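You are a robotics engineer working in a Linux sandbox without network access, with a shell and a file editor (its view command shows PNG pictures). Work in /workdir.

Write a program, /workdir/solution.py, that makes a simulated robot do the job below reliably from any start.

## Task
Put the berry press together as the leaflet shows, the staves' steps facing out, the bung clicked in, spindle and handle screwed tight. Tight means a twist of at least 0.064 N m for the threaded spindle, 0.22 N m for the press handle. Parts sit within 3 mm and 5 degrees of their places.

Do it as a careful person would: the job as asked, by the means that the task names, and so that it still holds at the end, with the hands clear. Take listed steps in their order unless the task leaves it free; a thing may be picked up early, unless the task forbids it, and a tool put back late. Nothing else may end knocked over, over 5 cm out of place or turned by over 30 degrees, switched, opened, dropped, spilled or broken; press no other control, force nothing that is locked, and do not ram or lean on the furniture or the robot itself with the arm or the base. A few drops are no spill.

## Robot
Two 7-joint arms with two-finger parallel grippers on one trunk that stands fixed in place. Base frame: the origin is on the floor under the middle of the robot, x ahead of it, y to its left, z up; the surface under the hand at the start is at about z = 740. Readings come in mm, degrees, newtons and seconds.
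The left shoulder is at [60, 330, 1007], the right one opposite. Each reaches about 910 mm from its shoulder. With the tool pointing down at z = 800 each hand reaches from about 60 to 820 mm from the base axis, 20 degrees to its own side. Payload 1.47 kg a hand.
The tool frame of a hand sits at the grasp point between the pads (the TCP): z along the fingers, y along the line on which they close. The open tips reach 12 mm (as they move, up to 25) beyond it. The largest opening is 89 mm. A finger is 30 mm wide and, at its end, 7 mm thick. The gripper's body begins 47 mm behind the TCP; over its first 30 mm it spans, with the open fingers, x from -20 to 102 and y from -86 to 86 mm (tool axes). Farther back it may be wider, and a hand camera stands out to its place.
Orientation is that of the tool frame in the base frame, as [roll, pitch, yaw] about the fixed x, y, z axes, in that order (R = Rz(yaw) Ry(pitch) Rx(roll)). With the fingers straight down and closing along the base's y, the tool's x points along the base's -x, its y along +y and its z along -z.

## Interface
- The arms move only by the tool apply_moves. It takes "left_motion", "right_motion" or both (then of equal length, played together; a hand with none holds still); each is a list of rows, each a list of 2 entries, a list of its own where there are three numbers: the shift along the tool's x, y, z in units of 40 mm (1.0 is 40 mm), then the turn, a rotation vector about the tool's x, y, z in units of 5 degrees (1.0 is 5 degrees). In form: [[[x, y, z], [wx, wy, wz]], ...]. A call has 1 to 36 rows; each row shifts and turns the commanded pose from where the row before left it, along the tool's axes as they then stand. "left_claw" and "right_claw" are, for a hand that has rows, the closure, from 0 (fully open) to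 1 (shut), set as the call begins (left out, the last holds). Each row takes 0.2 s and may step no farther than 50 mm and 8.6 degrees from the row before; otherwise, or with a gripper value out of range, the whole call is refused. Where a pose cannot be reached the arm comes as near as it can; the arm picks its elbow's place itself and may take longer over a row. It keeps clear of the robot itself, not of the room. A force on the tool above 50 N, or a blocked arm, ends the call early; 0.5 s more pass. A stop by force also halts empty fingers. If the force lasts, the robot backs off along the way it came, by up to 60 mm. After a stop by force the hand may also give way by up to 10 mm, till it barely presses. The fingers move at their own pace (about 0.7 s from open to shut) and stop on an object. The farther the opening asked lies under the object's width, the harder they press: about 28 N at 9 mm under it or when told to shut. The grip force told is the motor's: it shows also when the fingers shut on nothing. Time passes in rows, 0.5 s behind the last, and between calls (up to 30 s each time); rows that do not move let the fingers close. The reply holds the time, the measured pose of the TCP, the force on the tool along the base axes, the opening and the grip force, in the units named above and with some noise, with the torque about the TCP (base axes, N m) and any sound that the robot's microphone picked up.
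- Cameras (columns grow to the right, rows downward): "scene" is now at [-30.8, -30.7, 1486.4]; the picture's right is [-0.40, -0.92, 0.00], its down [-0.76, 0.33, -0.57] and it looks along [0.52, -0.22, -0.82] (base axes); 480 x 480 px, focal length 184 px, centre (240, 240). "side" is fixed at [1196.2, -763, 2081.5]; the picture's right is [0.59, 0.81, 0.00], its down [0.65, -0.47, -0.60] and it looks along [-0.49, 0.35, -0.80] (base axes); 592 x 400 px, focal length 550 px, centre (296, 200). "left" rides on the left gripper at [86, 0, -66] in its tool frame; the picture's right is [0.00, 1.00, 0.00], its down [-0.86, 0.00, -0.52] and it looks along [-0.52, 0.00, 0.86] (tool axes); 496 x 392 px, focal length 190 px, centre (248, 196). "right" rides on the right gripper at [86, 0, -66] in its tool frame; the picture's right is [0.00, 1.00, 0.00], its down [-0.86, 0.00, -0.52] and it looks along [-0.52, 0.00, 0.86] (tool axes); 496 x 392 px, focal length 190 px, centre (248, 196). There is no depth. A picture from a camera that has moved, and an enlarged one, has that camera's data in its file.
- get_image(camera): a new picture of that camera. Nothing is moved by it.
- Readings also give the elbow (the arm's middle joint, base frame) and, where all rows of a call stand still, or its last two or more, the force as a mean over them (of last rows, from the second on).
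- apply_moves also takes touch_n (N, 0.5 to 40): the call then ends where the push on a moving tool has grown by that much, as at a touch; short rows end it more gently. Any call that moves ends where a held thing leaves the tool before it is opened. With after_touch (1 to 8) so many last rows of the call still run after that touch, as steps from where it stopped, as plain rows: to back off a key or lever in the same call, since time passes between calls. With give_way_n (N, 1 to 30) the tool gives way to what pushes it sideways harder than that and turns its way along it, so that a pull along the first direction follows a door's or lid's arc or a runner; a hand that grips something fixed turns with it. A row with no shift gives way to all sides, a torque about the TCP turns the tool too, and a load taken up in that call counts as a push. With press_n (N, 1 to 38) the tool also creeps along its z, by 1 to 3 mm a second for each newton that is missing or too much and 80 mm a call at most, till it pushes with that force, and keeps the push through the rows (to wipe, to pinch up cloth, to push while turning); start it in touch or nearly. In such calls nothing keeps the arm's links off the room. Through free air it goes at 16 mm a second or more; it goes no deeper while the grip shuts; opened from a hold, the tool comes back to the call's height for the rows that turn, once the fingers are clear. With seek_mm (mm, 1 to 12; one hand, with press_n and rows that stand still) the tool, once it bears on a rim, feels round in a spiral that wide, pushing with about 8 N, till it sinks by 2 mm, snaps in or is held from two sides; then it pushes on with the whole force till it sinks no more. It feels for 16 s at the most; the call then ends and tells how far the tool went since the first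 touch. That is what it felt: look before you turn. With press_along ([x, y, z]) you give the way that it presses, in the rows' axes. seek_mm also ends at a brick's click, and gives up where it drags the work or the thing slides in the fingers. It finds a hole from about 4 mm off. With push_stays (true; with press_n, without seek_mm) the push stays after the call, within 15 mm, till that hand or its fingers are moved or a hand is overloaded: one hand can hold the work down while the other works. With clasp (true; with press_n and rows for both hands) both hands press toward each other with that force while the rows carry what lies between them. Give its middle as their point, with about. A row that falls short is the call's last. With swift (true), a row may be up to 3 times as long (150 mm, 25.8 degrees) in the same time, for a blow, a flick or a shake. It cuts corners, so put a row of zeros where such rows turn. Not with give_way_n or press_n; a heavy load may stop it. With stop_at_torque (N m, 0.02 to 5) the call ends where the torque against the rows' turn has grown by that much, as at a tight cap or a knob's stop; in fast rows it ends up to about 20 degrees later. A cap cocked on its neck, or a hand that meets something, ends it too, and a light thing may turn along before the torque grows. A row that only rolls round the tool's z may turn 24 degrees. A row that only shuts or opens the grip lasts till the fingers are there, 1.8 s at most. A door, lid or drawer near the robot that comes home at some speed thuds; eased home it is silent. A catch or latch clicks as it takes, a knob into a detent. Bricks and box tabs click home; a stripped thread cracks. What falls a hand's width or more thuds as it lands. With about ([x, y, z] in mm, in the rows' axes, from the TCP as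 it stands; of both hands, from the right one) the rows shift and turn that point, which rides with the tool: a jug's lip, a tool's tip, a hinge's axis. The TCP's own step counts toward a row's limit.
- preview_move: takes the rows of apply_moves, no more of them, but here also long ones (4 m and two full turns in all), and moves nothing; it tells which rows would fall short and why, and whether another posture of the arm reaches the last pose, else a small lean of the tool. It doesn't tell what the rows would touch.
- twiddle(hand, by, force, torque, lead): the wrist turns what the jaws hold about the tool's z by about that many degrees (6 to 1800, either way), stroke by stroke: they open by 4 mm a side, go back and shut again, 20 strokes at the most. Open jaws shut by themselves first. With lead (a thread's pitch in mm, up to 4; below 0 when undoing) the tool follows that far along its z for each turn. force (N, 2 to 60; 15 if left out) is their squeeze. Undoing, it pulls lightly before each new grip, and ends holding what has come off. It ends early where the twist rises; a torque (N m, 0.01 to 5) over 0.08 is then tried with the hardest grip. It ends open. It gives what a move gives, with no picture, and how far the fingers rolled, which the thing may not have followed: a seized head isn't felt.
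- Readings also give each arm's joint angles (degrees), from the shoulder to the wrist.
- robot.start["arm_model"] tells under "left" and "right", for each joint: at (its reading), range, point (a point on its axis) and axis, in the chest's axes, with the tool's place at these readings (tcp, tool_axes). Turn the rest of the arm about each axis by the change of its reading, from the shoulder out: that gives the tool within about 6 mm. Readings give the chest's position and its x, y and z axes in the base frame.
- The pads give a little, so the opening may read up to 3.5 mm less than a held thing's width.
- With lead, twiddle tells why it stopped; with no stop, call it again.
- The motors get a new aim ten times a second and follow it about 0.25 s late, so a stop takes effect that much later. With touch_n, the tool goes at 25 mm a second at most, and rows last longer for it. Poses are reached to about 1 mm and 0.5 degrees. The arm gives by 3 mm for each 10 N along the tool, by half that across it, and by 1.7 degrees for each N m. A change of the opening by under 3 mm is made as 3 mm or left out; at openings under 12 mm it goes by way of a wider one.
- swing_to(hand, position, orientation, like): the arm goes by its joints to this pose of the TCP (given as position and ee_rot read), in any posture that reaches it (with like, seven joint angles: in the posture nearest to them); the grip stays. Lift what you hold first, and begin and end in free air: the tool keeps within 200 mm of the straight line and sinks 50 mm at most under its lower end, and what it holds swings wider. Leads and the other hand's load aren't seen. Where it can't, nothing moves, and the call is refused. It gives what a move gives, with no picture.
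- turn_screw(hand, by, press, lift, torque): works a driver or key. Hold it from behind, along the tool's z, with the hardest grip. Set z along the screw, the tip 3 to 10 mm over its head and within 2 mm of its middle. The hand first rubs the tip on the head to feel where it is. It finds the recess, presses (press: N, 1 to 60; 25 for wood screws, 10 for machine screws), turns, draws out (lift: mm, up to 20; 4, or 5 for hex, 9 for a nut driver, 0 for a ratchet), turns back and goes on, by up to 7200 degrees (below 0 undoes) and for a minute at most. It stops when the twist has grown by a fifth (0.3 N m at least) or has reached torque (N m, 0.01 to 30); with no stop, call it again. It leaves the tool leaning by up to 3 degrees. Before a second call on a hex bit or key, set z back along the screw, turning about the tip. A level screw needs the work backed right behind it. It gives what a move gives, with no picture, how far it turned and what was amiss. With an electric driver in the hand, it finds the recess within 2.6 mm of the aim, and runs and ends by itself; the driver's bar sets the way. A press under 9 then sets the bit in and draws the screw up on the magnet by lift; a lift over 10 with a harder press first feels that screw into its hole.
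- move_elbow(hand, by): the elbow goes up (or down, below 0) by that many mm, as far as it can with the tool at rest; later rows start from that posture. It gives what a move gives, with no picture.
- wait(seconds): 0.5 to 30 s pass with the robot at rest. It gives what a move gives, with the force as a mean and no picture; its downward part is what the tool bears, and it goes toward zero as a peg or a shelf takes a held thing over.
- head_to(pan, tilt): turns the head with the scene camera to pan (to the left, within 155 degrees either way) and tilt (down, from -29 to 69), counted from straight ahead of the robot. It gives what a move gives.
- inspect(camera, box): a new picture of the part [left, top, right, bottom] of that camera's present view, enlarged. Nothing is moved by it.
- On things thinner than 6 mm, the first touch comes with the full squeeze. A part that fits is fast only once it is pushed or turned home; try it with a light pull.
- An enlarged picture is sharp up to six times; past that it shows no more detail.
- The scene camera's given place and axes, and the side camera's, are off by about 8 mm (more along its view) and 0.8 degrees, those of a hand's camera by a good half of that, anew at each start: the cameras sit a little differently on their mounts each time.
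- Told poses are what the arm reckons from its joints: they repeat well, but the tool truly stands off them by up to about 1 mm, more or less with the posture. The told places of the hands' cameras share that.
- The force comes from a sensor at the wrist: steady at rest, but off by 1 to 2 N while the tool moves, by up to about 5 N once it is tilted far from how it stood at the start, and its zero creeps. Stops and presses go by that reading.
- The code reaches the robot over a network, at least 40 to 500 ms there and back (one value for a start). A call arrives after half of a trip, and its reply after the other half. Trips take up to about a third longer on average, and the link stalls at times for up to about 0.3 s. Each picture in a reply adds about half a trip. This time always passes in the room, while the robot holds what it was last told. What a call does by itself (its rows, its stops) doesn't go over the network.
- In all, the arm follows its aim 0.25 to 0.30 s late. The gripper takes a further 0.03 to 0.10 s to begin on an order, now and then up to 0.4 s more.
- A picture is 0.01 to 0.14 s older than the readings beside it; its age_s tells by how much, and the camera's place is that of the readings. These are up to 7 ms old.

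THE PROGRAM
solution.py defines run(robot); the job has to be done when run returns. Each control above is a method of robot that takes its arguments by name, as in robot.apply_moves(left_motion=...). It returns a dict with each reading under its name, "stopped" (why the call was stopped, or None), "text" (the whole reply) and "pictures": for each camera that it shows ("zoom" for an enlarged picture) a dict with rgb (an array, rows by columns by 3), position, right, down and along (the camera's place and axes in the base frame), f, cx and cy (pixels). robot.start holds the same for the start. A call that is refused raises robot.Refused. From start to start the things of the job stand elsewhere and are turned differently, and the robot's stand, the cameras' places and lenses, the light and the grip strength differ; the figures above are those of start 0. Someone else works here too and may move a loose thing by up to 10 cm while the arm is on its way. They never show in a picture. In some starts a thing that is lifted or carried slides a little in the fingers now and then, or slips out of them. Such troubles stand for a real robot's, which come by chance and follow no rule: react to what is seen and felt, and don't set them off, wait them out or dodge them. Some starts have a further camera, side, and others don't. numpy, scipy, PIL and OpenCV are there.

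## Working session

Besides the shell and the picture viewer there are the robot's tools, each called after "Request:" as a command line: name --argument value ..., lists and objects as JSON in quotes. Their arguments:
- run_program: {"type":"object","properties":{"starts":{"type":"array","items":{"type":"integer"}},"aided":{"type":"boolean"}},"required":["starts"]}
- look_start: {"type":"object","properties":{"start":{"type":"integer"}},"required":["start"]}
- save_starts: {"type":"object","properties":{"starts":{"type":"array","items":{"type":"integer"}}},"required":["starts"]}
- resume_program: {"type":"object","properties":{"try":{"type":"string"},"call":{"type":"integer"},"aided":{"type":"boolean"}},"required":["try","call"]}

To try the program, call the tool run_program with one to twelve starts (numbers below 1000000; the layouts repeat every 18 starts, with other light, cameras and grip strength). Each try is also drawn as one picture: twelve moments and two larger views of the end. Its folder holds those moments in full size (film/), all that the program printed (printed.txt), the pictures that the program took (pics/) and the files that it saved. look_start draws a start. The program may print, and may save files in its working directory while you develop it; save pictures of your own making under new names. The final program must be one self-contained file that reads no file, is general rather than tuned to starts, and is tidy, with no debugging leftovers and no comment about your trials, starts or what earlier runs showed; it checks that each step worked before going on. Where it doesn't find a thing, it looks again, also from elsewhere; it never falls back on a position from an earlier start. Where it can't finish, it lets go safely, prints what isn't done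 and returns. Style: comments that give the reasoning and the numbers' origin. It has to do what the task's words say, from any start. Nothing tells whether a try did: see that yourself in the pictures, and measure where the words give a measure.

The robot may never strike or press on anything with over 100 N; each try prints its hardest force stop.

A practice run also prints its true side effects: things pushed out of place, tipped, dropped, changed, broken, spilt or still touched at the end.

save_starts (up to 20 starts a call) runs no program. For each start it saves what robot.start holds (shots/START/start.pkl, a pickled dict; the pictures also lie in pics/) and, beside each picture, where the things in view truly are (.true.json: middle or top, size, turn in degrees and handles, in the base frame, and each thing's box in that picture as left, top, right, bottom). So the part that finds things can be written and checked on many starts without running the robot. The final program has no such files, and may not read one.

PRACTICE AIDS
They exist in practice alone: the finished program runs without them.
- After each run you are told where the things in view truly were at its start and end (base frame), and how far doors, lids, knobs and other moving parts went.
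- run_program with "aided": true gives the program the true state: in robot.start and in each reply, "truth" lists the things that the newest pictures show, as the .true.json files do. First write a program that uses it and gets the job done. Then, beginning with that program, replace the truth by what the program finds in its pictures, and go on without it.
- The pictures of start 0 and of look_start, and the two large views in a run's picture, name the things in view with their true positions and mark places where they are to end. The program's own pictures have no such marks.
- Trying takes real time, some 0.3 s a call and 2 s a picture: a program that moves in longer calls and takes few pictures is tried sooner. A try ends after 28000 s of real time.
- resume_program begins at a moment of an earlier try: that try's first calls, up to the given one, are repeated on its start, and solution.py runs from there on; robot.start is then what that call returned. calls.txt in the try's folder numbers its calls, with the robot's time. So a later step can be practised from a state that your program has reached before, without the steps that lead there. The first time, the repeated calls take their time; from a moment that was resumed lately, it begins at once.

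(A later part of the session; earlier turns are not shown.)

```bash
cd /workdir && cat src/c_arm.py
```

```text
# ----------------------------------------------------------------------------------- arm

FULL_OPENING = 88.8
# The hand camera in the tool frame, from the task: columns right, down, along, position.
CAMERA = np.array([[0, -0.8556, -0.5176, 86], [1, 0, 0, 0], [0, -0.5176, 0.8556, -66],
                   [0, 0, 0, 1]])
# From the arm model: the two long links, and the wrist's centre behind and beside the TCP.
UPPER_ARM, FOREARM, WRIST_BEHIND, WRIST_ASIDE = 297.7, 351.2, 247.0, 76.0
LONGEST_STRETCH = UPPER_ARM + FOREARM - 9       # the elbow is kept a little bent


def gripper_boxes(opening):
    """The hand as boxes (low corner, high corner) in the tool frame, for y >= 0 only: it is
    symmetric. The first five are one finger with its links, then comes the palm."""
    half, tip = opening / 2, tip_length(opening)
    return np.array([
        [(-PAD, half, tip - 8), (PAD, half + 7, tip)],
        [(-PAD, half, tip - 40), (PAD, half + 12, tip - 8)],
        [(-PAD, half, tip - 47), (PAD, half + 17, tip - 34)],
        [(-19, half, tip - 56), (19, min(half + 34, 80), tip - 47)],
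        [(-20, min(half, 20), -75), (20, min(half + 50, 86), tip - 56)],
        [(-22, -50, -70), (30, 50, -46.5)],
        [(-42, -64, -165), (42, 64, -66)],              # body
        [(62, -27, -125), (120, 27, -50)],              # camera
        [(-62, -30, -126), (-33, 30, -73)],             # connector
        [(-62, -62, -300), (62, 62, -150)],             # flange
    ], float)


class Arm:
    """One arm, with its latest readings and its camera."""

    def __init__(self, robot, side):
        self.robot, self.side = robot, side
        self.sign = 1 if side == 'left' else -1
        self.shoulder = np.array([60, 330 * self.sign, 1007.0])
        self.mount = STILL          # the camera's true pose in the frame of its told one
        self.calibrated = False
        self.table_colour = None
        self.riders, self.grip = [], None       # the part that it holds, and how
        self.grasp = 0.0            # the opening with which it took that part
        self.failures = []          # poses that it turned out not to reach
        self.sounds = []
        self.read(robot.start)

    @property
    def pose(self):
        return self.tool

    @property
    def load(self):
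        return self.riders[0] if self.riders else None

    def read(self, reply):
        self.reply = reply
        for line in reply.get('text', '').splitlines():
            if line.startswith('heard'):
                self.sounds += re.findall(r'\w+', line)[1:]
        self.tool = shift(*reply[self.side + '_position'])
        self.tool[:3, :3] = Rotation.from_euler('xyz', reply[self.side + '_ee_rot'],
                                                degrees=True).as_matrix()
        self.force = np.array(reply[self.side + '_force'])
        self.opening = reply[self.side + '_gripper_width']
        return reply

    # --- reach

    def azimuth(self, pose):
        x, y = pose[:2, 3] - self.shoulder[:2]
        return np.degrees(np.arctan2(y, x))

    def wrist(self, pose):
        """From the shoulder to the wrist's centre, with the elbow up."""
        axis = pose[:3, 2]
        behind = pose[:3, 3] - WRIST_BEHIND * axis - self.shoulder
        aside = behind - axis * (behind @ axis)
        return behind - WRIST_ASIDE * aside / max(np.linalg.norm(aside), 1e-6)

    def split(self, pose):
        """The pose's lean (a rotation vector) and its yaw counted from the arm's direction."""
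        pivot = np.cross((0, 0, -1), pose[:3, 2])
        size = np.linalg.norm(pivot)
        lean = pivot / max(size, 1e-9) * np.degrees(np.arctan2(size, -pose[2, 2]))
        upright = turn(*-lean) @ pose
        yaw = np.degrees(np.arctan2(-upright[0, 1], upright[1, 1]))
        return lean, (yaw - self.azimuth(pose)) % 360

    def strain(self, pose):
        """0 for an easy pose, growing toward the arm's limits, infinite beyond them."""
        stretch = np.linalg.norm(self.wrist(pose))
        # The last joint's stops lie at yaws of 5 and 355 when the elbow is up.
        winding = abs(self.split(pose)[1] - 180)
        if not 135 < stretch < LONGEST_STRETCH or winding > 160:
            return np.inf
        return (max(0, stretch - 610) / 10 + max(0, 220 - stretch) / 20
                + max(0, winding - 110) / 15)

    def failed_at(self, pose):
        return any(distance < 30 and angle < 20
                   for distance, angle in (gap(pose, failure) for failure in self.failures))

    # --- moving

    def path(self, start, end, step=45.0, from_here=False):
        """Poses on the straight way, turning so that the last joint never meets its stop."""
        (lean0, yaw0), (lean1, yaw1) = self.split(start), self.split(end)
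        if from_here:
            joint = self.reply[self.side + '_joint angles'][6]
            yaw0 += 360 * round((180 + self.sign * joint - yaw0) / 360)
        if gap(start, end)[1] < 15 and abs(yaw1 - yaw0) > 300:
            yaw1 += 360 * round((yaw0 - yaw1) / 360)
        yaw0, yaw1 = yaw0 + self.azimuth(start), yaw1 + self.azimuth(end)
        way = end[:3, 3] - start[:3, 3]
        angle = abs(yaw1 - yaw0) + np.linalg.norm(lean1 - lean0)
        count = int(max(np.linalg.norm(way) / step, angle / 8)) + 1
        return [shift(*start[:3, 3] + s * way) @ turn(*lean0 + s * (lean1 - lean0))
                @ turn(z=yaw0 + s * (yaw1 - yaw0)) @ DOWN
                for s in np.arange(1, count + 1) / count]

    def rows(self, poses):
        """The rows that lead through the poses, in units of 40 mm and 5 degrees."""
        steps = [inverse(a) @ b for a, b in zip([self.tool] + poses, poses)]
        return [[(s[:3, 3] / 40).tolist(), (rotation_vector(s) / 5).tolist()] for s in steps]

    def play(self, rows, opening=None, **options):
        """Run the rows. Returns why they were stopped, or None."""
        if opening is not None:
            options[self.side + '_claw'] = float(np.clip(1 - opening / FULL_OPENING, 0, 1))
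        for first in range(0, len(rows), 36):
            options[self.side + '_motion'] = rows[first:first + 36]
            if self.read(self.robot.apply_moves(**options))['stopped']:
                break
        return self.reply['stopped']

    def track(self, stops, step):
        poses = self.path(self.tool, stops[0], step, from_here=True)
        for start, end in zip(stops, stops[1:]):
            poses += self.path(start, end, step)
        return poses

    def move(self, *stops, step=45.0, **options):
        return self.play(self.rows(self.track(stops, step)), **options)

    def feel(self, pose, force, step=2.0):
        """Go toward `pose` until the push has grown by `force`. Rows of 2 mm make 10 mm/s,
        at which the late stop adds little. Returns how far above `pose` the tool ends."""
        self.move(pose, step=step, touch_n=force)
        return self.tool[2, 3] - pose[2, 3]

    def settle(self, pose, tolerance=0.5):
        """Go there and take out the error that the joints' friction leaves."""
        for _ in range(3):
            distance, angle = gap(self.tool, pose)
            if distance < tolerance and angle < 0.4:
                break
            self.move(pose)

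    def jaws(self, opening):
        self.play([[[0, 0, 0], [0, 0, 0]]], opening)

    def lift_elbow(self):
        """The elbow sags sideways over many moves, which would eat up the joints' ranges."""
        wrist = self.wrist(self.tool)
        length = np.linalg.norm(wrist)
        along = (UPPER_ARM ** 2 - FOREARM ** 2 + length ** 2) / (2 * length)
        rise = wrist[2] / length
        highest = (self.shoulder[2] + along * rise
                   + np.sqrt(max(0, (UPPER_ARM ** 2 - along ** 2) * (1 - rise ** 2))))
        sag = highest - self.reply[self.side + '_elbow'][2]
        if sag > 45:
            try:
                self.read(self.robot.move_elbow(hand=self.side, by=float(min(sag, 150))))
            except self.robot.Refused:
                pass

    # --- looking

    def camera(self):
        return self.tool @ CAMERA @ self.mount

    def aim(self, point, distance, yaw, tilt):
        """The tool's pose from which the camera looks straight at `point`."""
        camera = tool_pose((0, 0, 0), yaw, tilt) @ CAMERA
        return tool_pose(point - distance * camera[:3, 2] - camera[:3, 3], yaw, tilt)

    def picture(self, box=None):
        if box is None:
            data = self.robot.get_image(camera=self.side)['pictures'][self.side]
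        else:
            data = self.robot.inspect(camera=self.side, box=box)['pictures']['zoom']
        return Picture(self, data)

    def close_up(self, things, border=15.0):
        """A picture enlarged on the things, with a border of so many mm."""
        whole = self.robot.start['pictures'][self.side]
        size = np.array(whole['rgb'].shape[1::-1])
        points = carry(inverse(self.camera()), np.vstack([thing.skin() for thing in things]))
        scale = whole['f'] / points[:, 2:].clip(30)
        low = ((points[:, :2] - border) * scale).min(0) + (whole['cx'], whole['cy'])
        high = ((points[:, :2] + border) * scale).max(0) + (whole['cx'], whole['cy'])
        low, high = low.clip(0, size), high.clip(0, size)
        half = size / 2 * np.clip(((high - low) / size).max(), 1 / 6, 1)   # sharp up to six times
        middle = np.clip((low + high) / 2, half, size - half)
        return self.picture([round(value) for value in (*middle - half, *middle + half)])

    def quarters(self):
        """The whole view in four enlarged pictures that overlap a little."""
        height, width = self.robot.start['pictures'][self.side]['rgb'].shape[:2]
        w, h = round(0.54 * width), round(0.54 * height)
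        pictures = [self.picture([u, v, u + w, v + h])
                    for u in (0, width - w) for v in (0, height - h)]
        for picture in pictures:
            picture.mask = picture.without(self.riders)
        return pictures
```

```bash
cd /workdir && cat src/e_plan.py
```

```text
# ------------------------------------------------------------------------------ planning

# Hands and loads travel this far over the table: above the spindle in its holder (118 mm),
# the tallest loose thing, wherever someone may have put it.
CRUISE = 135.0
# Room kept around each of gripper_boxes. The fingers get little because there is little:
# a pad passes the neighbouring staves by 1.8 mm.
MARGINS = np.array([0.5, 0.5, 1, 0, 0, 1, 8, 8, 8, 12])
WRIST_RADIUS = 85.0
# Costs are in rough units of risk: 3 for a grip that leans by 15 degrees, 2 for a tight spot.
RELAY_COST = 8.0
ANY_TURN = [turn(z=360 * k / ROUND) for k in range(ROUND)]


# How a part is screwed on. The fingertips hold it `hold` mm over its underside, where it is
# `width` wide. `torque` is well over what the task calls tight and well under what strips the
# thread. Its underside ends at the height `home` in the base, its top `top` mm above that.
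Thread = namedtuple('Thread', 'hold width pitch torque home top')


class Seat:
    """A part's place in the press."""

    def __init__(self, name, kind, pose, entry, push=6.0, lean=8.0, drop=0.0, thread=None):
        """`pose` is where the hand lets go, in the base's frame. `entry` is how far above that
        the part meets the rim that guides it, `push` the force to get it down from there,
        `lean` how far the hand may lean, and `drop` how far the part sinks once let go."""
        self.name, self.kind, self.pose, self.thread = name, kind, pose, thread
        self.entry, self.push, self.lean, self.drop = entry, push, lean, drop


class Stance:
    """Where a hand is when it holds a part in one place, and how hard that is."""

    def __init__(self, arm, grip, tool, rise, cost, seat=None):
        self.arm, self.grip, self.tool, self.cost, self.seat = arm, grip, tool, cost, seat
        self.hover = raised(tool, rise)
        self.part_pose = tool @ inverse(grip.tool)


class Planner:
    """Finds grips, places and ways for one part among the other things."""

    def __init__(self, things, area, part=None):
        self.part, self.area = part, area
        others = [thing for thing in things if thing is not part]
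        nothing = [np.zeros((0, 3))]
        self.points = np.vstack(nothing + [thing.skin() for thing in others])
        self.underfoot = np.vstack(nothing + [thing.skin() for thing in others
                                              if thing.kind is not LEAFLET])

    def spare(self, arm, tool, opening, load=None):
        """The room that the hand has beyond its margins; below 0 it would touch something.
        `load` holds the points of what it carries, in the tool frame."""
        boxes = gripper_boxes(opening)
        points = carry(inverse(tool), self.points)
        points = points[(points ** 2).sum(1) < 420 ** 2]
        wrist = carry(inverse(tool), arm.wrist(tool) + arm.shoulder)
        room = np.linalg.norm(points - wrist, axis=1).min(initial=500) - WRIST_RADIUS
        if load is not None:
            outside = np.maximum(load.min(0) - points, points - load.max(0)).clip(0)
            room = min(room, np.linalg.norm(outside, axis=1).min(initial=500),
                       carry(tool, load)[:, 2].min() - TABLE)
        points[:, 1] = abs(points[:, 1])
        points = points[(abs(points[:, 0] - 30) < 120) & (points[:, 1] < 115), None]
        outside = np.maximum(boxes[:, 0] - points, points - boxes[:, 1]).clip(0)
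        distances = np.linalg.norm(outside, axis=2).min(0, initial=500)
        up = tool[2, :3] * (1, -np.sign(tool[2, 1]), 1)
        heights = tool[2, 3] + (boxes * up).min(1).sum(1) - TABLE
        # The table's height is known well, so coming near it is no cause for worry.
        heights = np.where(heights < MARGINS, heights, heights + 20)
        return min(room, (np.minimum(distances, heights) - MARGINS).min())

    def rise(self, pose):
        """How far the part has to be lifted from there to travel freely."""
        skin = carry(pose, self.part.kind.shape.skin)
        near = np.linalg.norm(self.underfoot[:, :2] - skin.mean(0)[:2], axis=1)
        top = self.underfoot[near < self.part.kind.radius + 50, 2].max(initial=0)
        return max(max(top + 20, TABLE + CRUISE) - skin[:, 2].min(), 30)

    def stance(self, arm, grip, pose, rise, seat=None, turns=None):
        """The best stance with that grip on the part at `pose`, or None. The grip is tried
        in the given `turns` about the part's axis, else in those that make no difference."""
        threaded = seat and seat.thread
        options = []
        for symmetry in ANY_TURN if threaded else turns or self.part.kind.symmetries:
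            tool = pose @ symmetry @ grip.tool
            if -tool[2, 2] < np.cos(np.radians(seat.lean if seat else 62)):
                continue
            if abs(tool[2, 1]) > 0.4 or arm.failed_at(tool):
                continue
            # Starting a thread takes more than half a turn of the wrist in one go.
            yaw = arm.split(tool)[1]
            if threaded and yaw < 240:
                continue
            cost = arm.strain(tool) + arm.strain(raised(tool, rise)) + abs(yaw - 180) / 200
            if cost < np.inf:
                options.append((cost + grip.cost, tool))
        best = None
        for cost, tool in sorted(options, key=lambda option: option[0]):
            if best and cost >= best.cost:
                break
            spare = min(self.spare(arm, raised(tool, up), grip.loose) for up in (0, 30))
            cost += 12 / (2 + np.clip(spare, 0, 10)) - 1
            if spare > 0 and (not best or cost < best.cost):
                best = Stance(arm, grip, tool, rise, cost, seat)
        return best

    def stances(self, holds, pose, seat=None):
        """For each (arm, grip) that can hold the part at `pose`, its best stance."""
        rise = self.rise(pose)
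        found = {hold: self.stance(*hold, pose, rise, seat) for hold in holds}
        return {hold: stance for hold, stance in found.items() if stance}

    def free_spots(self, goal):
        """Bare places on the table, the roomiest and nearest to the way to `goal` first."""
        (x0, y0), (x1, y1) = self.area
        border = max(self.part.kind.radius, 50)
        spots = np.mgrid[x0 + border:x1 - border:20, y0 + border:y1 - border:20].reshape(2, -1).T
        room = cKDTree(self.points[:, :2]).query(spots)[0] - self.part.kind.radius
        detour = sum(np.linalg.norm(spots - end[:2, 3], axis=1) for end in (self.part.pose, goal))
        chosen = []
        for k in np.argsort(detour - 6 * room.clip(max=70)):
            if room[k] > 0 and all(np.linalg.norm(spots[k] - spot) > 55 for spot in chosen):
                chosen.append(spots[k])
        return chosen[:30]

    def relays(self, holds, onward, goal, rests, thorough=False):
        """For each of `holds`, the best stance in which to set the part down so that one of
        the holds in `onward` can take it on. Both map holds to what they cost besides."""
        best, floor = {}, min(onward.values(), default=0)
        takers = sorted(onward, key=onward.get)
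        for rank, spot in enumerate(self.free_spots(goal)):
            for rest in rests:
                span = 360 / self.part.kind.fold if rest is STILL else 360
                for yaw in np.arange(0, span, 30):
                    pose = shift(*spot, TABLE) @ turn(z=yaw) @ rest
                    rise = self.rise(pose)
                    taker = next(filter(None, (self.stance(*hold, pose, rise)
                                               for hold in takers)), None)
                    if not taker:
                        continue
                    extra = taker.cost + onward[taker.arm, taker.grip] + rank / 10
                    found = self.stances(holds, pose)
                    for hold, stance in found.items():
                        stance.cost += extra + RELAY_COST
                        if hold not in best or stance.cost < best[hold].cost:
                            best[hold] = stance
            # The longer the search has gone on, the less choosy it is.
            cheapest = min((stance.cost for stance in best.values()), default=np.inf)
            if cheapest < RELAY_COST + floor + rank / 2 + 2 and not thorough:
                break
        return best

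    def route(self, holds, all_holds, seat, goal):
        """The best first leg toward the seat, whose pose is `goal`: one of `holds` (mapped to
        their costs), in the stance where it lets go. Up to two stops on the table are tried.
        Only the right hand works at the press."""
        def total(stance):
            return stance.cost + holds[stance.arm, stance.grip]

        def costs(stances):
            return {hold: stance.cost for hold, stance in stances.items()}

        def at_seat(some):
            return self.stances([hold for hold in some if hold[0].side == 'right'], goal, seat)

        rests = self.part.kind.rests
        legs = list(at_seat(holds).values())
        if min(map(total, legs), default=np.inf) > RELAY_COST + 3:
            last = costs(at_seat(all_holds))
            legs += self.relays(holds, last, goal, rests[:1]).values()
            if not legs:
                before_last = costs(self.relays(all_holds, last, goal, rests[:1], thorough=True))
                legs += self.relays(holds, before_last, goal, rests).values()
        return min(legs, key=total, default=None)

    def way(self, arm, goal):
        """The stops of a trip to `goal`: up, across and down, as low as is safe."""
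        load = carry(arm.load.local, arm.load.kind.shape.skin) if arm.load else None

        def within_reach(pose):
            inward = shift(*-15 * turn(z=arm.azimuth(pose))[:3, 0])
            for _ in range(15):
                if np.linalg.norm(arm.wrist(pose)) > LONGEST_STRETCH:
                    pose = inward @ pose
            return pose

        ends = arm.tool, goal
        wanted = min(15, *(self.spare(arm, end, arm.opening, load) - 1 for end in ends))
        ways = []
        for extra in (0, 30, 60, 100, 150, 200):
            top = max(end[2, 3] for end in ends) + extra
            stops = [within_reach(raised(end, top - end[2, 3])) for end in ends] + [goal]
            spare = min(self.spare(arm, pose, arm.opening, load) for pose in arm.track(stops, 25))
            if spare >= wanted:
                return stops
            ways.append((spare, stops))
        return max(ways, key=lambda way: way[0])[1]
```

```bash
cd /workdir && sed -n 1,330p src/f_job.py
```

```text
# ----------------------------------------------------------------------------------- job

HIGH = TABLE + 345                  # the hands clear the leaflet, the tallest thing, by 50 mm
AREA = (200, -900), (920, 480)      # where on the table the arms could reach anything
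# True fits get a support of 0.5 to 0.9. Chance ones get 0.3, the best of a wide search 0.5.
SEEN, SURE = 0.42, 0.55

# The leaflet's steps, in its order. The spout points along the base's x.
SEATS = [
    Seat('the bung', BUNG, shift(83, 0, 22.3), entry=2),
    Seat('the plate', PLATE, shift(z=20) @ turn(z=90), entry=30),
    Seat('the spindle', SPINDLE, shift(z=48.5), entry=1.5,
         thread=Thread(hold=88, width=11.5, pitch=1.25, torque=0.11, home=41.5, top=113)),
    *(Seat(f'stave {k + 1}', STAVE, turn(z=18 + 36 * k) @ shift(54, 0, 20), entry=19.5, lean=35)
      for k in range(10)),
    # The hoop sits snugly: the last 21 mm take about 6 N.
    Seat('the hoop', HOOP, shift(z=99.5) @ turn(z=90), entry=25, push=14),
    # This one is let go 3.5 mm over the plate, where the palm is about to meet the spindle.
    Seat('the lower block', BLOCK, shift(z=57.5), entry=97, drop=3.5),
    Seat('the upper block', BLOCK, shift(z=88) @ turn(z=90), entry=66.5),
    Seat('the washer', WASHER, shift(z=122), entry=32.5),
    Seat('the handle', HANDLE, shift(z=152.8), entry=1.7,
         thread=Thread(hold=22.5, width=28, pitch=4, torque=0.30, home=133.2, top=26)),
]
# Where to aim when a part keeps standing on the rim of its seat. The tightest seats, those of
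# the staves, catch within 1 mm, so no place inside the outer ring is farther from an aim.
PECKS = [radius * turn(z=angle)[:2, 0] for radius, count in ((0, 1), (1.4, 6), (2.8, 10))
         for angle in np.arange(count) * 360 / count]
PAUSE = [[[0, 0, 0], [0, 0, 0]]] * 4        # rows that stand still, for a push to build up


def trace(*a): np.set_printoptions(suppress=True); print('   ', *[np.round(x, 2) if isinstance(x, (float, np.ndarray, tuple)) else x for x in a], flush=True)  # DEV


class Job:
    def __init__(self, robot):
        self.robot = robot
        self.right, self.left = Arm(robot, 'right'), Arm(robot, 'left')
        self.base, self.leaflet = Thing(BASE), Thing(LEAFLET)
        rack, holder = Thing(RACK), Thing(HOLDER)
        # Large and plain things come first: once found they are masked out for the rest.
        self.inventory = [rack, holder] + [Thing(kind) for kind in (
            HOOP, HANDLE, BLOCK, BLOCK, PLATE, WASHER, STAND, BUNG)]
        self.inventory += [Thing(SPINDLE, HOLDER_SLOT, holder)]
        self.inventory += [Thing(STAVE, slot, rack) for slot in RACK_SLOTS]
        self.things = []            # those whose places are known
        self.area = AREA
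        self.surveys = 0
        self.bearings = False       # whether the right camera is calibrated and the table known
        self.part = None            # the part that is being worked on

    # --- getting about

    def planner(self, part=None):
        return Planner(self.things, self.area, part)

    def travel(self, arm, goal):
        """Go to `goal` through free air, with the other arm out of the way."""
        other = self.left if arm is self.right else self.right
        if gap(other.tool, self.parking(other))[0] > 60:
            self.fly(other, self.parking(other))
        arm.lift_elbow()
        self.fly(arm, goal)

    def fly(self, arm, goal):
        stopped = arm.move(*self.planner(arm.load).way(arm, goal))
        self.check_hold(arm)
        if stopped:
            raise Setback(f'the {arm.side} hand was stopped on its way')
        if gap(arm.tool, goal)[0] > 4 or gap(arm.tool, goal)[1] > 3:
            trace('short', gap(arm.tool, goal), arm.reply['text'][-300:])  # DEV
            arm.lift_elbow()
            arm.move(goal)

    @staticmethod
    def parking(arm):
        return tool_pose((310, 520 * arm.sign, HIGH), 180 - 50 * arm.sign)

    def approach(self, stance):
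        arm = stance.arm
        self.travel(arm, stance.hover)
        self.check_arrival(arm, stance.hover, stance)

    @staticmethod
    def check_arrival(arm, pose, stance):
        distance, angle = gap(arm.tool, pose)
        if distance > 4 or angle > 3:
            arm.failures.append(stance.tool)
            raise Awkward(f'the {arm.side} arm fell short of its aim')

    def withdraw(self, arm):
        """Straight up, slowly at first, until the hand and its load are over all around."""
        points = self.planner(arm.load).underfoot
        near = np.linalg.norm(points[:, :2] - arm.tool[:2, 3], axis=1) < 110
        lowest = min([arm.tool[2, 3] - 28] + [part.skin()[:, 2].min() for part in arm.riders])
        rise = points[near, 2].max(initial=TABLE + 60) + 10 - lowest
        if rise > 0:
            start = arm.tool
            arm.move(raised(start, min(rise, 30)), step=8)
            if rise > 30:
                arm.move(raised(start, rise), step=25)

    # --- finding things

    def learn_table_colour(self, arm, picture):
        """Colours are judged against the table's, which cancels the light and the camera."""
        x, y = np.mgrid[350:680:10, -700:350:10].reshape(2, -1)
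        points = np.c_[x, y, np.full(x.size, TABLE)]
        arm.table_colour = np.median(picture.colours(points[picture.shows(points)]), 0)

    def find_base(self):
        """The base is found first, with the camera as it is, to calibrate the camera on it."""
        arm = self.right
        for y in (-250, 0, -500, -120, -380):
            self.travel(arm, tool_pose((440, y, HIGH), 180, 20))
            picture = arm.picture()
            self.learn_table_colour(arm, picture)
            if search(self.base, TopView([picture], *AREA), [], height_slack=25) > SEEN:
                self.base.pose = raised(self.base.pose, TABLE - self.base.pose[2, 3])
                self.things = [self.base]
                return
        raise Setback('the base is not in sight')

    def calibrate(self, arm):
        """Find how the camera truly sits on the hand, from views of the base. The right
        camera finds the base's place along with that; the left takes it as known."""
        base, group = self.base, [self.base] + self.base.riders
        known, pictures, places = base.pose, [], []
        for distance, yaw, tilt in ((330, 215, 31), (215, 270, 0), (195, 180, 8), (245, 140, 31),
                                    (215, 80, 0), (260, 175, 40), (290, 120, 45), (290, 240, 45)):
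            pose = arm.aim(carry(known, (0, 0, 30)), distance, yaw + arm.azimuth(known), tilt)
            if (len(pictures) == 5 or arm.strain(pose) > 5
                    or self.planner().spare(arm, pose, arm.opening) < 15):
                continue
            self.travel(arm, pose)
            picture = arm.close_up([base], 35)
            # The mount may be off by 15 mm, and so may the first sight of the base.
            score = fit(group, [picture], self.things, (24, 24, 24, 0, 0, 5))
            trace('view', score, base.pose[:3, 3])  # DEV
            if score > SEEN:
                pictures.append(picture)
                places.append(base.pose[:3, 3] - known[:3, 3])
            base.pose = known
        if len(pictures) < (3 if arm is self.right else 1):
            raise Setback(f'the {arm.side} camera did not get a clear view of the base')
        # Each view shows the base off by its own error, less the camera's shift on its mount.
        free = float(arm is self.right)
        rates = np.vstack([np.c_[free * np.eye(3), -p.camera[:3, :3]] for p in pictures])
        errors = np.linalg.lstsq(rates, np.concatenate(places), rcond=None)[0]
        base.pose, arm.mount = shift(*errors[:3]) @ known, arm.mount @ shift(*errors[3:])
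        for _ in range(2):
            self.adjust_mount(pictures, free)
        if free:
            choose_lookalike(base, pictures, self.things, 1)
        arm.calibrated = True
        return pictures

    def adjust_mount(self, pictures, free=1.0):
        score = fit([self.base] + self.base.riders, pictures, self.things, free * np.array((3, 3, 3, 0, 0, 2)),
            mount_spread=(3, 3, 3, 1, 1, 1), search=False)
        trace('mount', score, self.base.pose[:3, 3], pictures[0].arm.mount[:3, 3], rotation_vector(pictures[0].arm.mount))  # DEV

    def overview(self):
        """Pictures of the whole table, each time from other places than the last."""
        x, y, yaw = ((450, 0, 180), (400, 70, 150), (480, -70, 205))[self.surveys % 3]
        stops = [y - 560, y - 250, y + 60]
        self.surveys += 1
        pictures = []
        for y in sorted(stops, reverse=self.right.tool[1, 3] > stops[1]):
            self.travel(self.right, tool_pose((x, y, HIGH), yaw, 28))
            pictures += self.right.quarters()
        return pictures

    def take_stock(self, pictures):
        """Check where everything is, since any loose thing may have been moved."""
        base, known = self.base, self.things
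        self.things = [base] + base.riders

        def confirmed(thing):
            return fit([thing] + thing.riders, sharpest(pictures, thing.skin(), 4), known,
                       on_table(3, 2)) > SURE

        exact = base.pose
        if confirmed(base) or search(base, TopView(pictures, *self.area), []) < SURE:
            base.pose = exact
        score, pose = TopView(pictures, *self.area).leaflet()
        if score > 0.3:             # it shows with 0.6 to 0.9
            self.leaflet.pose = pose
        if score > 0.3 or self.leaflet in known:
            self.things.append(self.leaflet)
        loose = [thing for thing in self.inventory if not thing.host]
        for thing in loose:
            if thing in known and confirmed(thing):
                self.things += [thing] + thing.riders
        for thing in loose:
            if thing not in self.things and self.find(thing, pictures):
                self.things += [thing] + thing.riders
        self.things += self.left.riders + self.right.riders

    def find(self, thing, pictures):
        """Look for the thing on the table and in the seats where it has been."""
        score = search(thing, TopView(pictures, *self.area, self.things), self.things)
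        results = [(score, thing.pose)]
        for host, pose in thing.haunts:
            thing.pose = host.pose @ pose
            score = refit([thing], sharpest(pictures, thing.skin(), 4), self.things,
                          (2, 2, 1, 1, 1, 3), (8, 8, 25, 12, 12, 10))
            results.append((score, thing.pose))
        score, thing.pose = max(results, key=lambda result: result[0])
        trace('find', thing.kind.name, [float(round(r[0], 2)) for r in results], thing.middle, rotation_vector(thing.pose))  # DEV
        return score > SEEN - 0.05

    def get_bearings(self):
        for arm in self.left, self.right:
            arm.move(raised(arm.tool, HIGH - arm.tool[2, 3]), opening=FULL_OPENING)
        self.find_base()
        close = self.calibrate(self.right)
        wide = self.overview()
        # Only where the base lies off the picture's middle does the camera's roll show.
        for _ in range(2):
            self.adjust_mount(close + wide)
        self.base.pose = raised(self.base.pose, TABLE - self.base.pose[2, 3])
        self.area = TopView(wide, *AREA).table_edges(self.base.pose[:2, 3])
        self.take_stock(wide)
        self.bearings = True
        return True

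    def next_part(self, kind):
        """The loose part of that kind that is nearest to the right arm."""
        parts = [thing for thing in self.things
                 if thing.kind is kind and thing.host is not self.base]
        if not parts:
            raise Setback(f'no loose {kind.name} is in sight')
        return min(parts, key=lambda part: np.linalg.norm(part.middle - self.right.shoulder))

    def take_out(self, part, pose, arm=None):
        """The part leaves its rack, holder or seat, which is noted as a place to look for it."""
        if isinstance(part.host, Thing):
            part.haunts = [haunt for haunt in part.haunts if haunt[0] is not part.host]
            part.haunts.append((part.host, part.local))
        part.put(pose, arm)

    def lose(self, part):
        """The part is not where it was thought to be."""
        self.take_out(part, part.pose)
        self.things.remove(part)

    # --- taking and leaving

    def check_hold(self, arm):
        if arm.load and arm.opening < 0.4 * arm.grasp:
            part = arm.load
            trace('lost', arm.opening, arm.tool[:3, 3], arm.reply['text'][-300:])  # DEV
            self.lose(part)
            raise Setback(f'the {part.kind.name} has slipped out of the fingers')

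    def all_holds(self, part):
        return [(arm, grip) for arm in (self.right, self.left) for grip in part.kind.grips]

    def first_leg(self, part, holds, seat):
        leg = self.planner(part).route(holds, self.all_holds(part), seat,
                                       self.base.pose @ seat.pose)
        if not leg:
            raise Setback(f'there is no way to get the {part.kind.name} to its seat')
        return leg

    def pick(self, part, seat):
        """Take the part in the grip that leads on best toward its seat."""
        stances = self.planner(part).stances(self.all_holds(part), part.pose)
        leg = self.first_leg(part, {hold: stance.cost for hold, stance in stances.items()}, seat)
        arm, grip = leg.arm, leg.grip
        stance = stances[arm, grip]
        trace('pick', part.kind.name, part.middle, arm.side, 'grip', part.kind.grips.index(grip), 'cost', stance.cost, leg.cost, 'direct' if leg.seat else leg.tool[:3, 3], 'yaw', *arm.split(stance.tool))  # DEV
        if not arm.calibrated:
            self.calibrate(arm)
        self.approach(stance)

        before = part.pose
        self.sight(arm, part)
        if gap(part.pose, before)[0] > 6 or gap(part.pose, before)[1] > 10:
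            raise Awkward(f'the {part.kind.name} lies otherwise than it seemed')

        tool = part.pose @ inverse(before) @ stance.tool
        planner = self.planner(part)
        opening = next((opening for opening in (grip.wide, (grip.wide + grip.loose) / 2)
                        if planner.spare(arm, tool, opening) > 3), grip.loose)
        arm.move(raised(tool, arm.tool[2, 3] - tool[2, 3]), opening=opening)
        self.descend(arm, tool, stance)
        arm.settle(tool)
        arm.jaws(0)
        trace('gripped', arm.opening, arm.force, gap(arm.tool, tool))  # DEV
        if abs(arm.opening + 1 - grip.width) > 3.5:         # the pads give by up to 3.5 mm
            arm.jaws(opening)
            self.lose(part)
            raise Setback(f'the fingers did not get the {part.kind.name}')
        self.take_out(part, arm.tool @ inverse(grip.tool), arm)
        arm.grip, arm.grasp = grip, arm.opening
        arm.move(raised(tool, 30), step=8)
        self.check_hold(arm)
        arm.move(raised(tool, stance.hover[2, 3] - stance.tool[2, 3]))
        self.check_hold(arm)

    def sight(self, arm, part):
        """Locate the part from just above it."""
        before, picture = part.pose, arm.close_up([part], 25)
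        upright = before[2, 2] > 0.5
        spin = 0 if upright and part.kind.fold == ROUND else 1
        # From above a lean is hard to see, so it is allowed for only where nothing else fits.
        free = 0 if abs(part.skin()[:, 2].min() - TABLE) < 1 else 1
        score = refit([part], [picture], self.things, (4, 4, 0, 0, 0, 4 * spin),
                      (20, 20, 0, 4 * free, 4 * free, 20 * spin))
        trace('sight', score, part.pose[:3, 3] - before[:3, 3], gap(part.pose, before)[1])  # DEV
        if part.kind is STAVE or not upright:
            score = choose_lookalike(part, [picture], self.things, 2)
        if score < SEEN:
            part.pose = before
            part.decoys.append(part.middle)
            self.lose(part)
            raise Setback(f'the {part.kind.name} is not where it was')

    def descend(self, arm, pose, stance):
        """Down to `pose` through what should be free air, stopping at any touch."""
        for _ in range(2):          # the force reads 1 to 2 N off while the tool moves
            arm.feel(pose, 3.0, step=5)
            self.check_hold(arm)
            if not arm.reply['stopped'] or gap(arm.tool, pose)[0] < 2:
                return self.check_arrival(arm, pose, stance)
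            trace('touch', arm.tool[:3, 3] - pose[:3, 3], arm.force)  # DEV
            arm.move(raised(arm.tool, 4))
```

```bash
cd /workdir && sed -n 330,640p src/f_job.py
```

```text
            arm.move(raised(arm.tool, 4))
        raise Setback(f'the {arm.side} hand met something on its way down')

    def see_held(self, arm):
        """Find how the part sits between the pads, where it can slide and swivel."""
        part = arm.load
        before, picture = part.pose, arm.close_up([part], 20)
        pads = arm.tool @ shift(z=17)
        score = refit([part], [picture], self.things, (2, 1, 3, 1, 2, 1), (10, 1, 25, 1, 25, 1),
                      pads)
        slide = (inverse(pads) @ part.pose @ inverse(before) @ pads)[2, 3]
        d = inverse(pads) @ part.pose @ inverse(before) @ pads; trace('held', score, d[:3, 3], rotation_vector(d))  # DEV
        if score < SEEN - 0.1:
            part.pose = before
        elif abs(slide) < 3.5:      # no more than the camera's error in depth
            foot = np.r_[part.middle[:2], part.skin()[:, 2].min()]
            correct_depth(part, picture, foot, arm.tool[:3, 2], slide)

    def see_press(self, arm):
        base = self.base
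        before, picture = base.pose, arm.close_up([base])
        # The parts in it have play, so the base alone counts.
        score = refit([base], [picture], self.things, (2, 2, 2, 0, 0, 0.5), (15, 15, 2, 0, 0, 8),
                      before)
        correct_depth(base, picture, base.middle, (0, 0, 1), base.pose[2, 3] - TABLE)
        trace('press', score, base.pose[:3, 3], rotation_vector(turn(z=180) @ base.pose)[2])  # DEV
        if score < SEEN:
            base.pose = before
            raise Setback('the base is not where it was')

    def deliver(self, arm, seat):
        """Bring the held part to its seat, or to a stop on the table."""
        part = arm.load
        grip = copy.copy(arm.grip)
        grip.tool = inverse(part.local)
        stance = self.first_leg(part, {(arm, grip): 0}, seat)
        trace('deliver', 'seat' if stance.seat else stance.tool[:3, 3], stance.cost, *arm.split(stance.tool))  # DEV
        self.approach(stance)
        self.see_held(arm)
        goal = stance.part_pose
        tool = goal @ inverse(part.local)
        lean = np.degrees(np.arccos(np.clip(-tool[2, 2], -1, 1)))
        if (self.planner(part).spare(arm, tool, grip.loose) < -0.5 or arm.strain(tool) == np.inf
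                or stance.seat and lean > seat.lean + 1):
            raise Awkward(f'the {part.kind.name} has shifted in the fingers')
        if stance.seat:
            return self.insert(part, seat, inverse(self.base.pose) @ goal, stance)
        arm.move(raised(tool, stance.hover[2, 3] - stance.tool[2, 3]))
        self.descend(arm, raised(tool, 8), stance)
        left = arm.feel(raised(tool, -4), 1.5, step=1.5) - 4
        trace('set down', left, arm.force)  # DEV
        self.check_hold(arm)
        self.release(arm, goal, None)
        self.withdraw(arm)

    def release(self, arm, pose, host):
        arm.load.put(pose, host)
        arm.jaws(arm.grip.loose)

    # --- setting in

    def insert(self, part, seat, local, stance):
        """Lower the held part into its seat, whose pose in the base's frame is `local`."""
        arm = self.right

        def tool(height, offset=(0, 0)):
            return shift(*offset, height) @ self.base.pose @ local @ inverse(part.local)

        part.haunts.append((self.base, raised(local, -seat.drop)))
        top = stance.hover[2, 3] - stance.tool[2, 3]
        arm.move(tool(top))
        self.see_press(arm)
        if top > seat.entry + 50:
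            # Seen from close by, the base shares the errors with which the part was seen.
            self.descend(arm, tool(seat.entry + 12), stance)
            self.see_press(arm)
        self.descend(arm, tool(seat.entry + 6), stance)
        free = arm.force[2]
        arm.sounds.clear()
        for offset in PECKS:
            aim = tool(seat.entry + 4, offset)
            if arm.tool[2, 3] < aim[2, 3] - 1:      # off the rim first, so as not to drag on it
                arm.move(raised(arm.tool, aim[2, 3] - arm.tool[2, 3]), step=8)
            arm.settle(aim, 0.3)
            left = arm.feel(tool(-2, offset), 2.5) - 2
            trace('insert', np.round(offset, 1), left, arm.force, arm.tool[:2, 3] - tool(0)[:2, 3])  # DEV
            if 1 < left < max(seat.entry - 2.2, 4) and not seat.thread:     # in, but rubbing
                left = arm.feel(tool(-0.5, offset), seat.push) - 0.5
                trace('pushed', left, arm.force)  # DEV
            self.check_hold(arm)
            if left < 4 and (not seat.thread or self.start_thread(part, free)):
                return self.release(arm, self.base.pose @ raised(local, -seat.drop), self.base)
        raise Setback(f'{seat.name} would not enter its seat')

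    def finish(self, part, seat):
        """Fasten the part that was just let go, and make sure of it."""
        arm = self.right
        if seat.thread:
            return self.screw(part, seat)
        self.withdraw(arm)
        if part.kind is HOOP:
            self.check_seated(part, seat, 6)
            self.level_hoop(part)
        self.check_seated(part, seat)
        if part.kind is BUNG:
            self.click(part)

    def misfit(self, part):
        """How far the part is off its place, as the right camera shows it now: the greater of
        its top's offset in mm and its turn in degrees."""
        expected, picture = part.pose, self.right.close_up([part], 20)
        top = 0, 0, part.kind.shape.skin[:, 2].max()
        spin = 0 if part.kind.fold == ROUND else 6
        score = fit([part], [picture], self.things, (3, 3, 5, 1, 1, spin))
        rise = (carry(part.pose, top) - carry(expected, top))[2]
        if abs(rise) < 7:           # no more than the error in depth from this far
            correct_depth(part, picture, carry(part.pose, top), (0, 0, 1), rise)
        offset = np.linalg.norm(carry(part.pose, top) - carry(expected, top))
        angle = abs(rotation_vector(inverse(expected) @ part.pose)).max()
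        trace('seated', part.kind.name, score, rise, offset, rotation_vector(inverse(expected) @ part.pose))  # DEV
        part.pose = expected
        return max(offset, 0.75 * angle) if score > SEEN else np.inf

    def check_seated(self, part, seat, tolerance=3.0):
        """Look whether the part is where it was left; in doubt, also from the other side."""
        arm = self.right
        if self.misfit(part) < tolerance:
            return
        for yaw in (130, 230):
            self.travel(arm, arm.aim(part.middle, 260, yaw + arm.azimuth(part.pose), 25))
            if self.misfit(part) < tolerance:
                return
        self.lose(part)
        raise Setback(f'{seat.name} does not sit as it should')

    def start_thread(self, part, free):
        """Turn the part by 200 degrees under a light push, so that it stays on when let go.
        True if it then resists a pull. `free` is what the tool bears with the part in the air."""
        arm = self.right
        down = (-arm.tool[2, :3]).tolist()
        arm.play(PAUSE, press_n=5, press_along=down)
        axis = shift(*part.pose[:3, 3])
        poses = [axis @ turn(z=-8 * k) @ inverse(axis) @ arm.tool for k in range(1, 26)]
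        arm.play(arm.rows(poses), press_n=5, press_along=down, stop_at_torque=0.15)
        self.check_hold(arm)
        here = arm.tool
        trace('rolled', arm.tool[:3, 3], arm.force, arm.reply['stopped'])  # DEV
        # The arm gives 3 mm for 10 N, so 4 mm turn the push into a pull of 5 N or more.
        arm.move(raised(here, 4), step=1)
        trace('pulled', arm.tool[2, 3] - here[2, 3], arm.force, free)  # DEV
        self.check_hold(arm)
        caught = arm.force[2] < free - 2.5
        if caught:
            arm.move(raised(arm.tool, -2.5))
        return caught

    def screw(self, part, seat):
        """Screw the part down until it is tight, and feel whether it has got all the way."""
        arm, thread = self.right, seat.thread
        tips = Grip((0, 0, thread.hold - 0.5), 0, thread.width, 5)
        if gap(part.pose, arm.tool)[0] < 120:       # the fingers are still around it
            yaw = arm.split(arm.tool)[1] + arm.azimuth(arm.tool)
            tool = tool_pose((part.pose @ tips.tool)[:3, 3], yaw)
        else:
            tool = self.reach_for(part, [tips], ANY_TURN).tool
        arm.move(tool, step=5)
        arm.settle(tool)
        for _ in range(6):          # twice the turns that the thread is long
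            reply = arm.read(self.robot.twiddle(hand='right', by=720, force=20,
                                                torque=thread.torque, lead=thread.pitch))
            trace('twiddle', arm.tool[:3, 3], reply['text'][-200:].split('\n')[-3:])  # DEV
            if 'torque asked for' in reply['text']:
                break
        else:
            raise Impasse(f'{seat.name} does not get tight')
        part.local = raised(part.local, thread.home - part.local[2, 3])
        self.withdraw(arm)
        left = self.touch(part, thread.top)
        self.withdraw(arm)
        if abs(left) > 3:
            raise Impasse(f'{seat.name} has seized {left:.0f} mm short of its place')

    def reach_for(self, part, grips, turns):
        """Bring the right hand over a seated part, ready for the easiest of the grips."""
        planner = self.planner(part)
        stances = [planner.stance(self.right, grip, part.pose, 30, turns=turns) for grip in grips]
        if not any(stances):
            raise Setback(f'the fingers cannot get at the {part.kind.name}')
        stance = min(filter(None, stances), key=lambda stance: stance.cost)
        self.right.jaws(stance.grip.loose)
        self.approach(stance)
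        return stance

    def touch(self, part, height):
        """Put the shut fingertips on the part's top, which should be `height` over its
        underside. Returns how much higher it is."""
        stance = self.reach_for(part, [Grip((0, 0, height), 0, 0, 0)], ANY_TURN)
        self.descend(self.right, raised(stance.tool, 8), stance)
        left = self.right.feel(raised(stance.tool, -5), 2.0) - 5
        trace('top', left, self.right.force)  # DEV
        return left

    def click(self, bung):
        """Press the bung home with the shut fingers: open ones would slip on it at 28 N."""
        arm = self.right

        def is_home():
            return [s for s in arm.sounds if s in ('snap', 'click', 'pop')][-1:] not in ([], ['pop'])

        self.touch(bung, 36)
        for force in (10, 18, 25, 30, 34, 38):      # push fits take 5 to 35 N
            if not is_home():
                arm.play(PAUSE, press_n=force)
                trace('click', force, arm.tool[:3, 3], arm.force, arm.sounds)  # DEV
        self.withdraw(arm)
        if not is_home():
            self.lose(bung)
            raise Setback('the bung did not click in')
        bung.local = raised(bung.local, -1.5)

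    def level_hoop(self, hoop):
        """Pushed by one lug the snug hoop stays up on the other side, so push that down too."""
        arm = self.right
        # The tips stay 5 mm up on the lug, which may be that much too high or already down.
        stance = self.reach_for(hoop, [Grip((-78, 0, 7), across, 15.5, 6) for across in (0, 180)],
                                [STILL])
        low = stance.tool
        self.descend(arm, low, stance)
        arm.settle(low)
        arm.jaws(0)
        rest = arm.force[2]
        for _ in range(8):
            arm.move(raised(low, arm.tool[2, 3] - 1.8 - low[2, 3]), step=3)
            trace('lug', arm.tool[:3, 3], arm.force)  # DEV
            if arm.force[2] - rest > 10:
                break
        arm.jaws(stance.grip.loose)
        self.withdraw(arm)

    # --- the whole

    def advance(self, seat):
        """The next move toward getting a part into that seat. True once it is in for good."""
        if self.part not in self.things:
            self.part = self.next_part(seat.kind)
        part = self.part
        if part.host is self.base:
            self.finish(part, seat)
            self.part = None
        elif isinstance(part.host, Arm):
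            self.deliver(part.host, seat)
        else:
            self.pick(part, seat)
        return self.part is None

    def persist(self, aim, step):
        """Repeat `step` until it returns True, with a new look around after each setback."""
        setbacks, unsure = 0, False
        for _ in range(40):
            try:
                if unsure and self.bearings:
                    self.take_stock(self.overview())
                unsure = False
                if step():
                    return
            except (Setback, self.robot.Refused) as why:
                print(f'Setback in {aim}: {why}.')
                for arm in self.left, self.right:
                    self.withdraw(arm)
                if not isinstance(why, Awkward):
                    unsure, setbacks = True, setbacks + 1
                    if setbacks > 6:
                        break
        raise Impasse(f'{aim} did not succeed')

    def put_aside(self, arm):
        """Leave what the hand holds on a bare spot of the table."""
        part = arm.load
        for spot in self.planner(part).free_spots(part.pose):
            low = shift(*spot - part.middle[:2], TABLE - part.skin()[:, 2].min()) @ arm.tool
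            hover = raised(low, CRUISE)
            if arm.strain(low) + arm.strain(hover) < np.inf:
                self.travel(arm, hover)
                arm.feel(raised(low, -10), 2.0, step=4)
                return self.release(arm, part.pose, None)

    def leave(self):
        """Let go of everything and take the hands away."""
        for arm in self.left, self.right:
            try:
                self.withdraw(arm)
                if arm.load:
                    self.put_aside(arm)
                    self.withdraw(arm)
                self.fly(arm, self.parking(arm))
            except (Setback, self.robot.Refused) as why:
                print(f'The {arm.side} hand could not be put away: {why}.')


def run(robot):
    job, to_do = Job(robot), list(SEATS)
    try:
        job.persist('finding the parts', job.get_bearings)
        while to_do:
            trace('=====', to_do[0].name, job.right.reply['time'])  # DEV
            job.persist(f'fitting {to_do[0].name}', lambda: job.advance(to_do[0]))
            to_do.pop(0)
        print('The press is together.')
    except Impasse as why:
        print(f'Giving up: {why}. Not done: {", ".join(seat.name for seat in to_do)}.')
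    job.leave()
```

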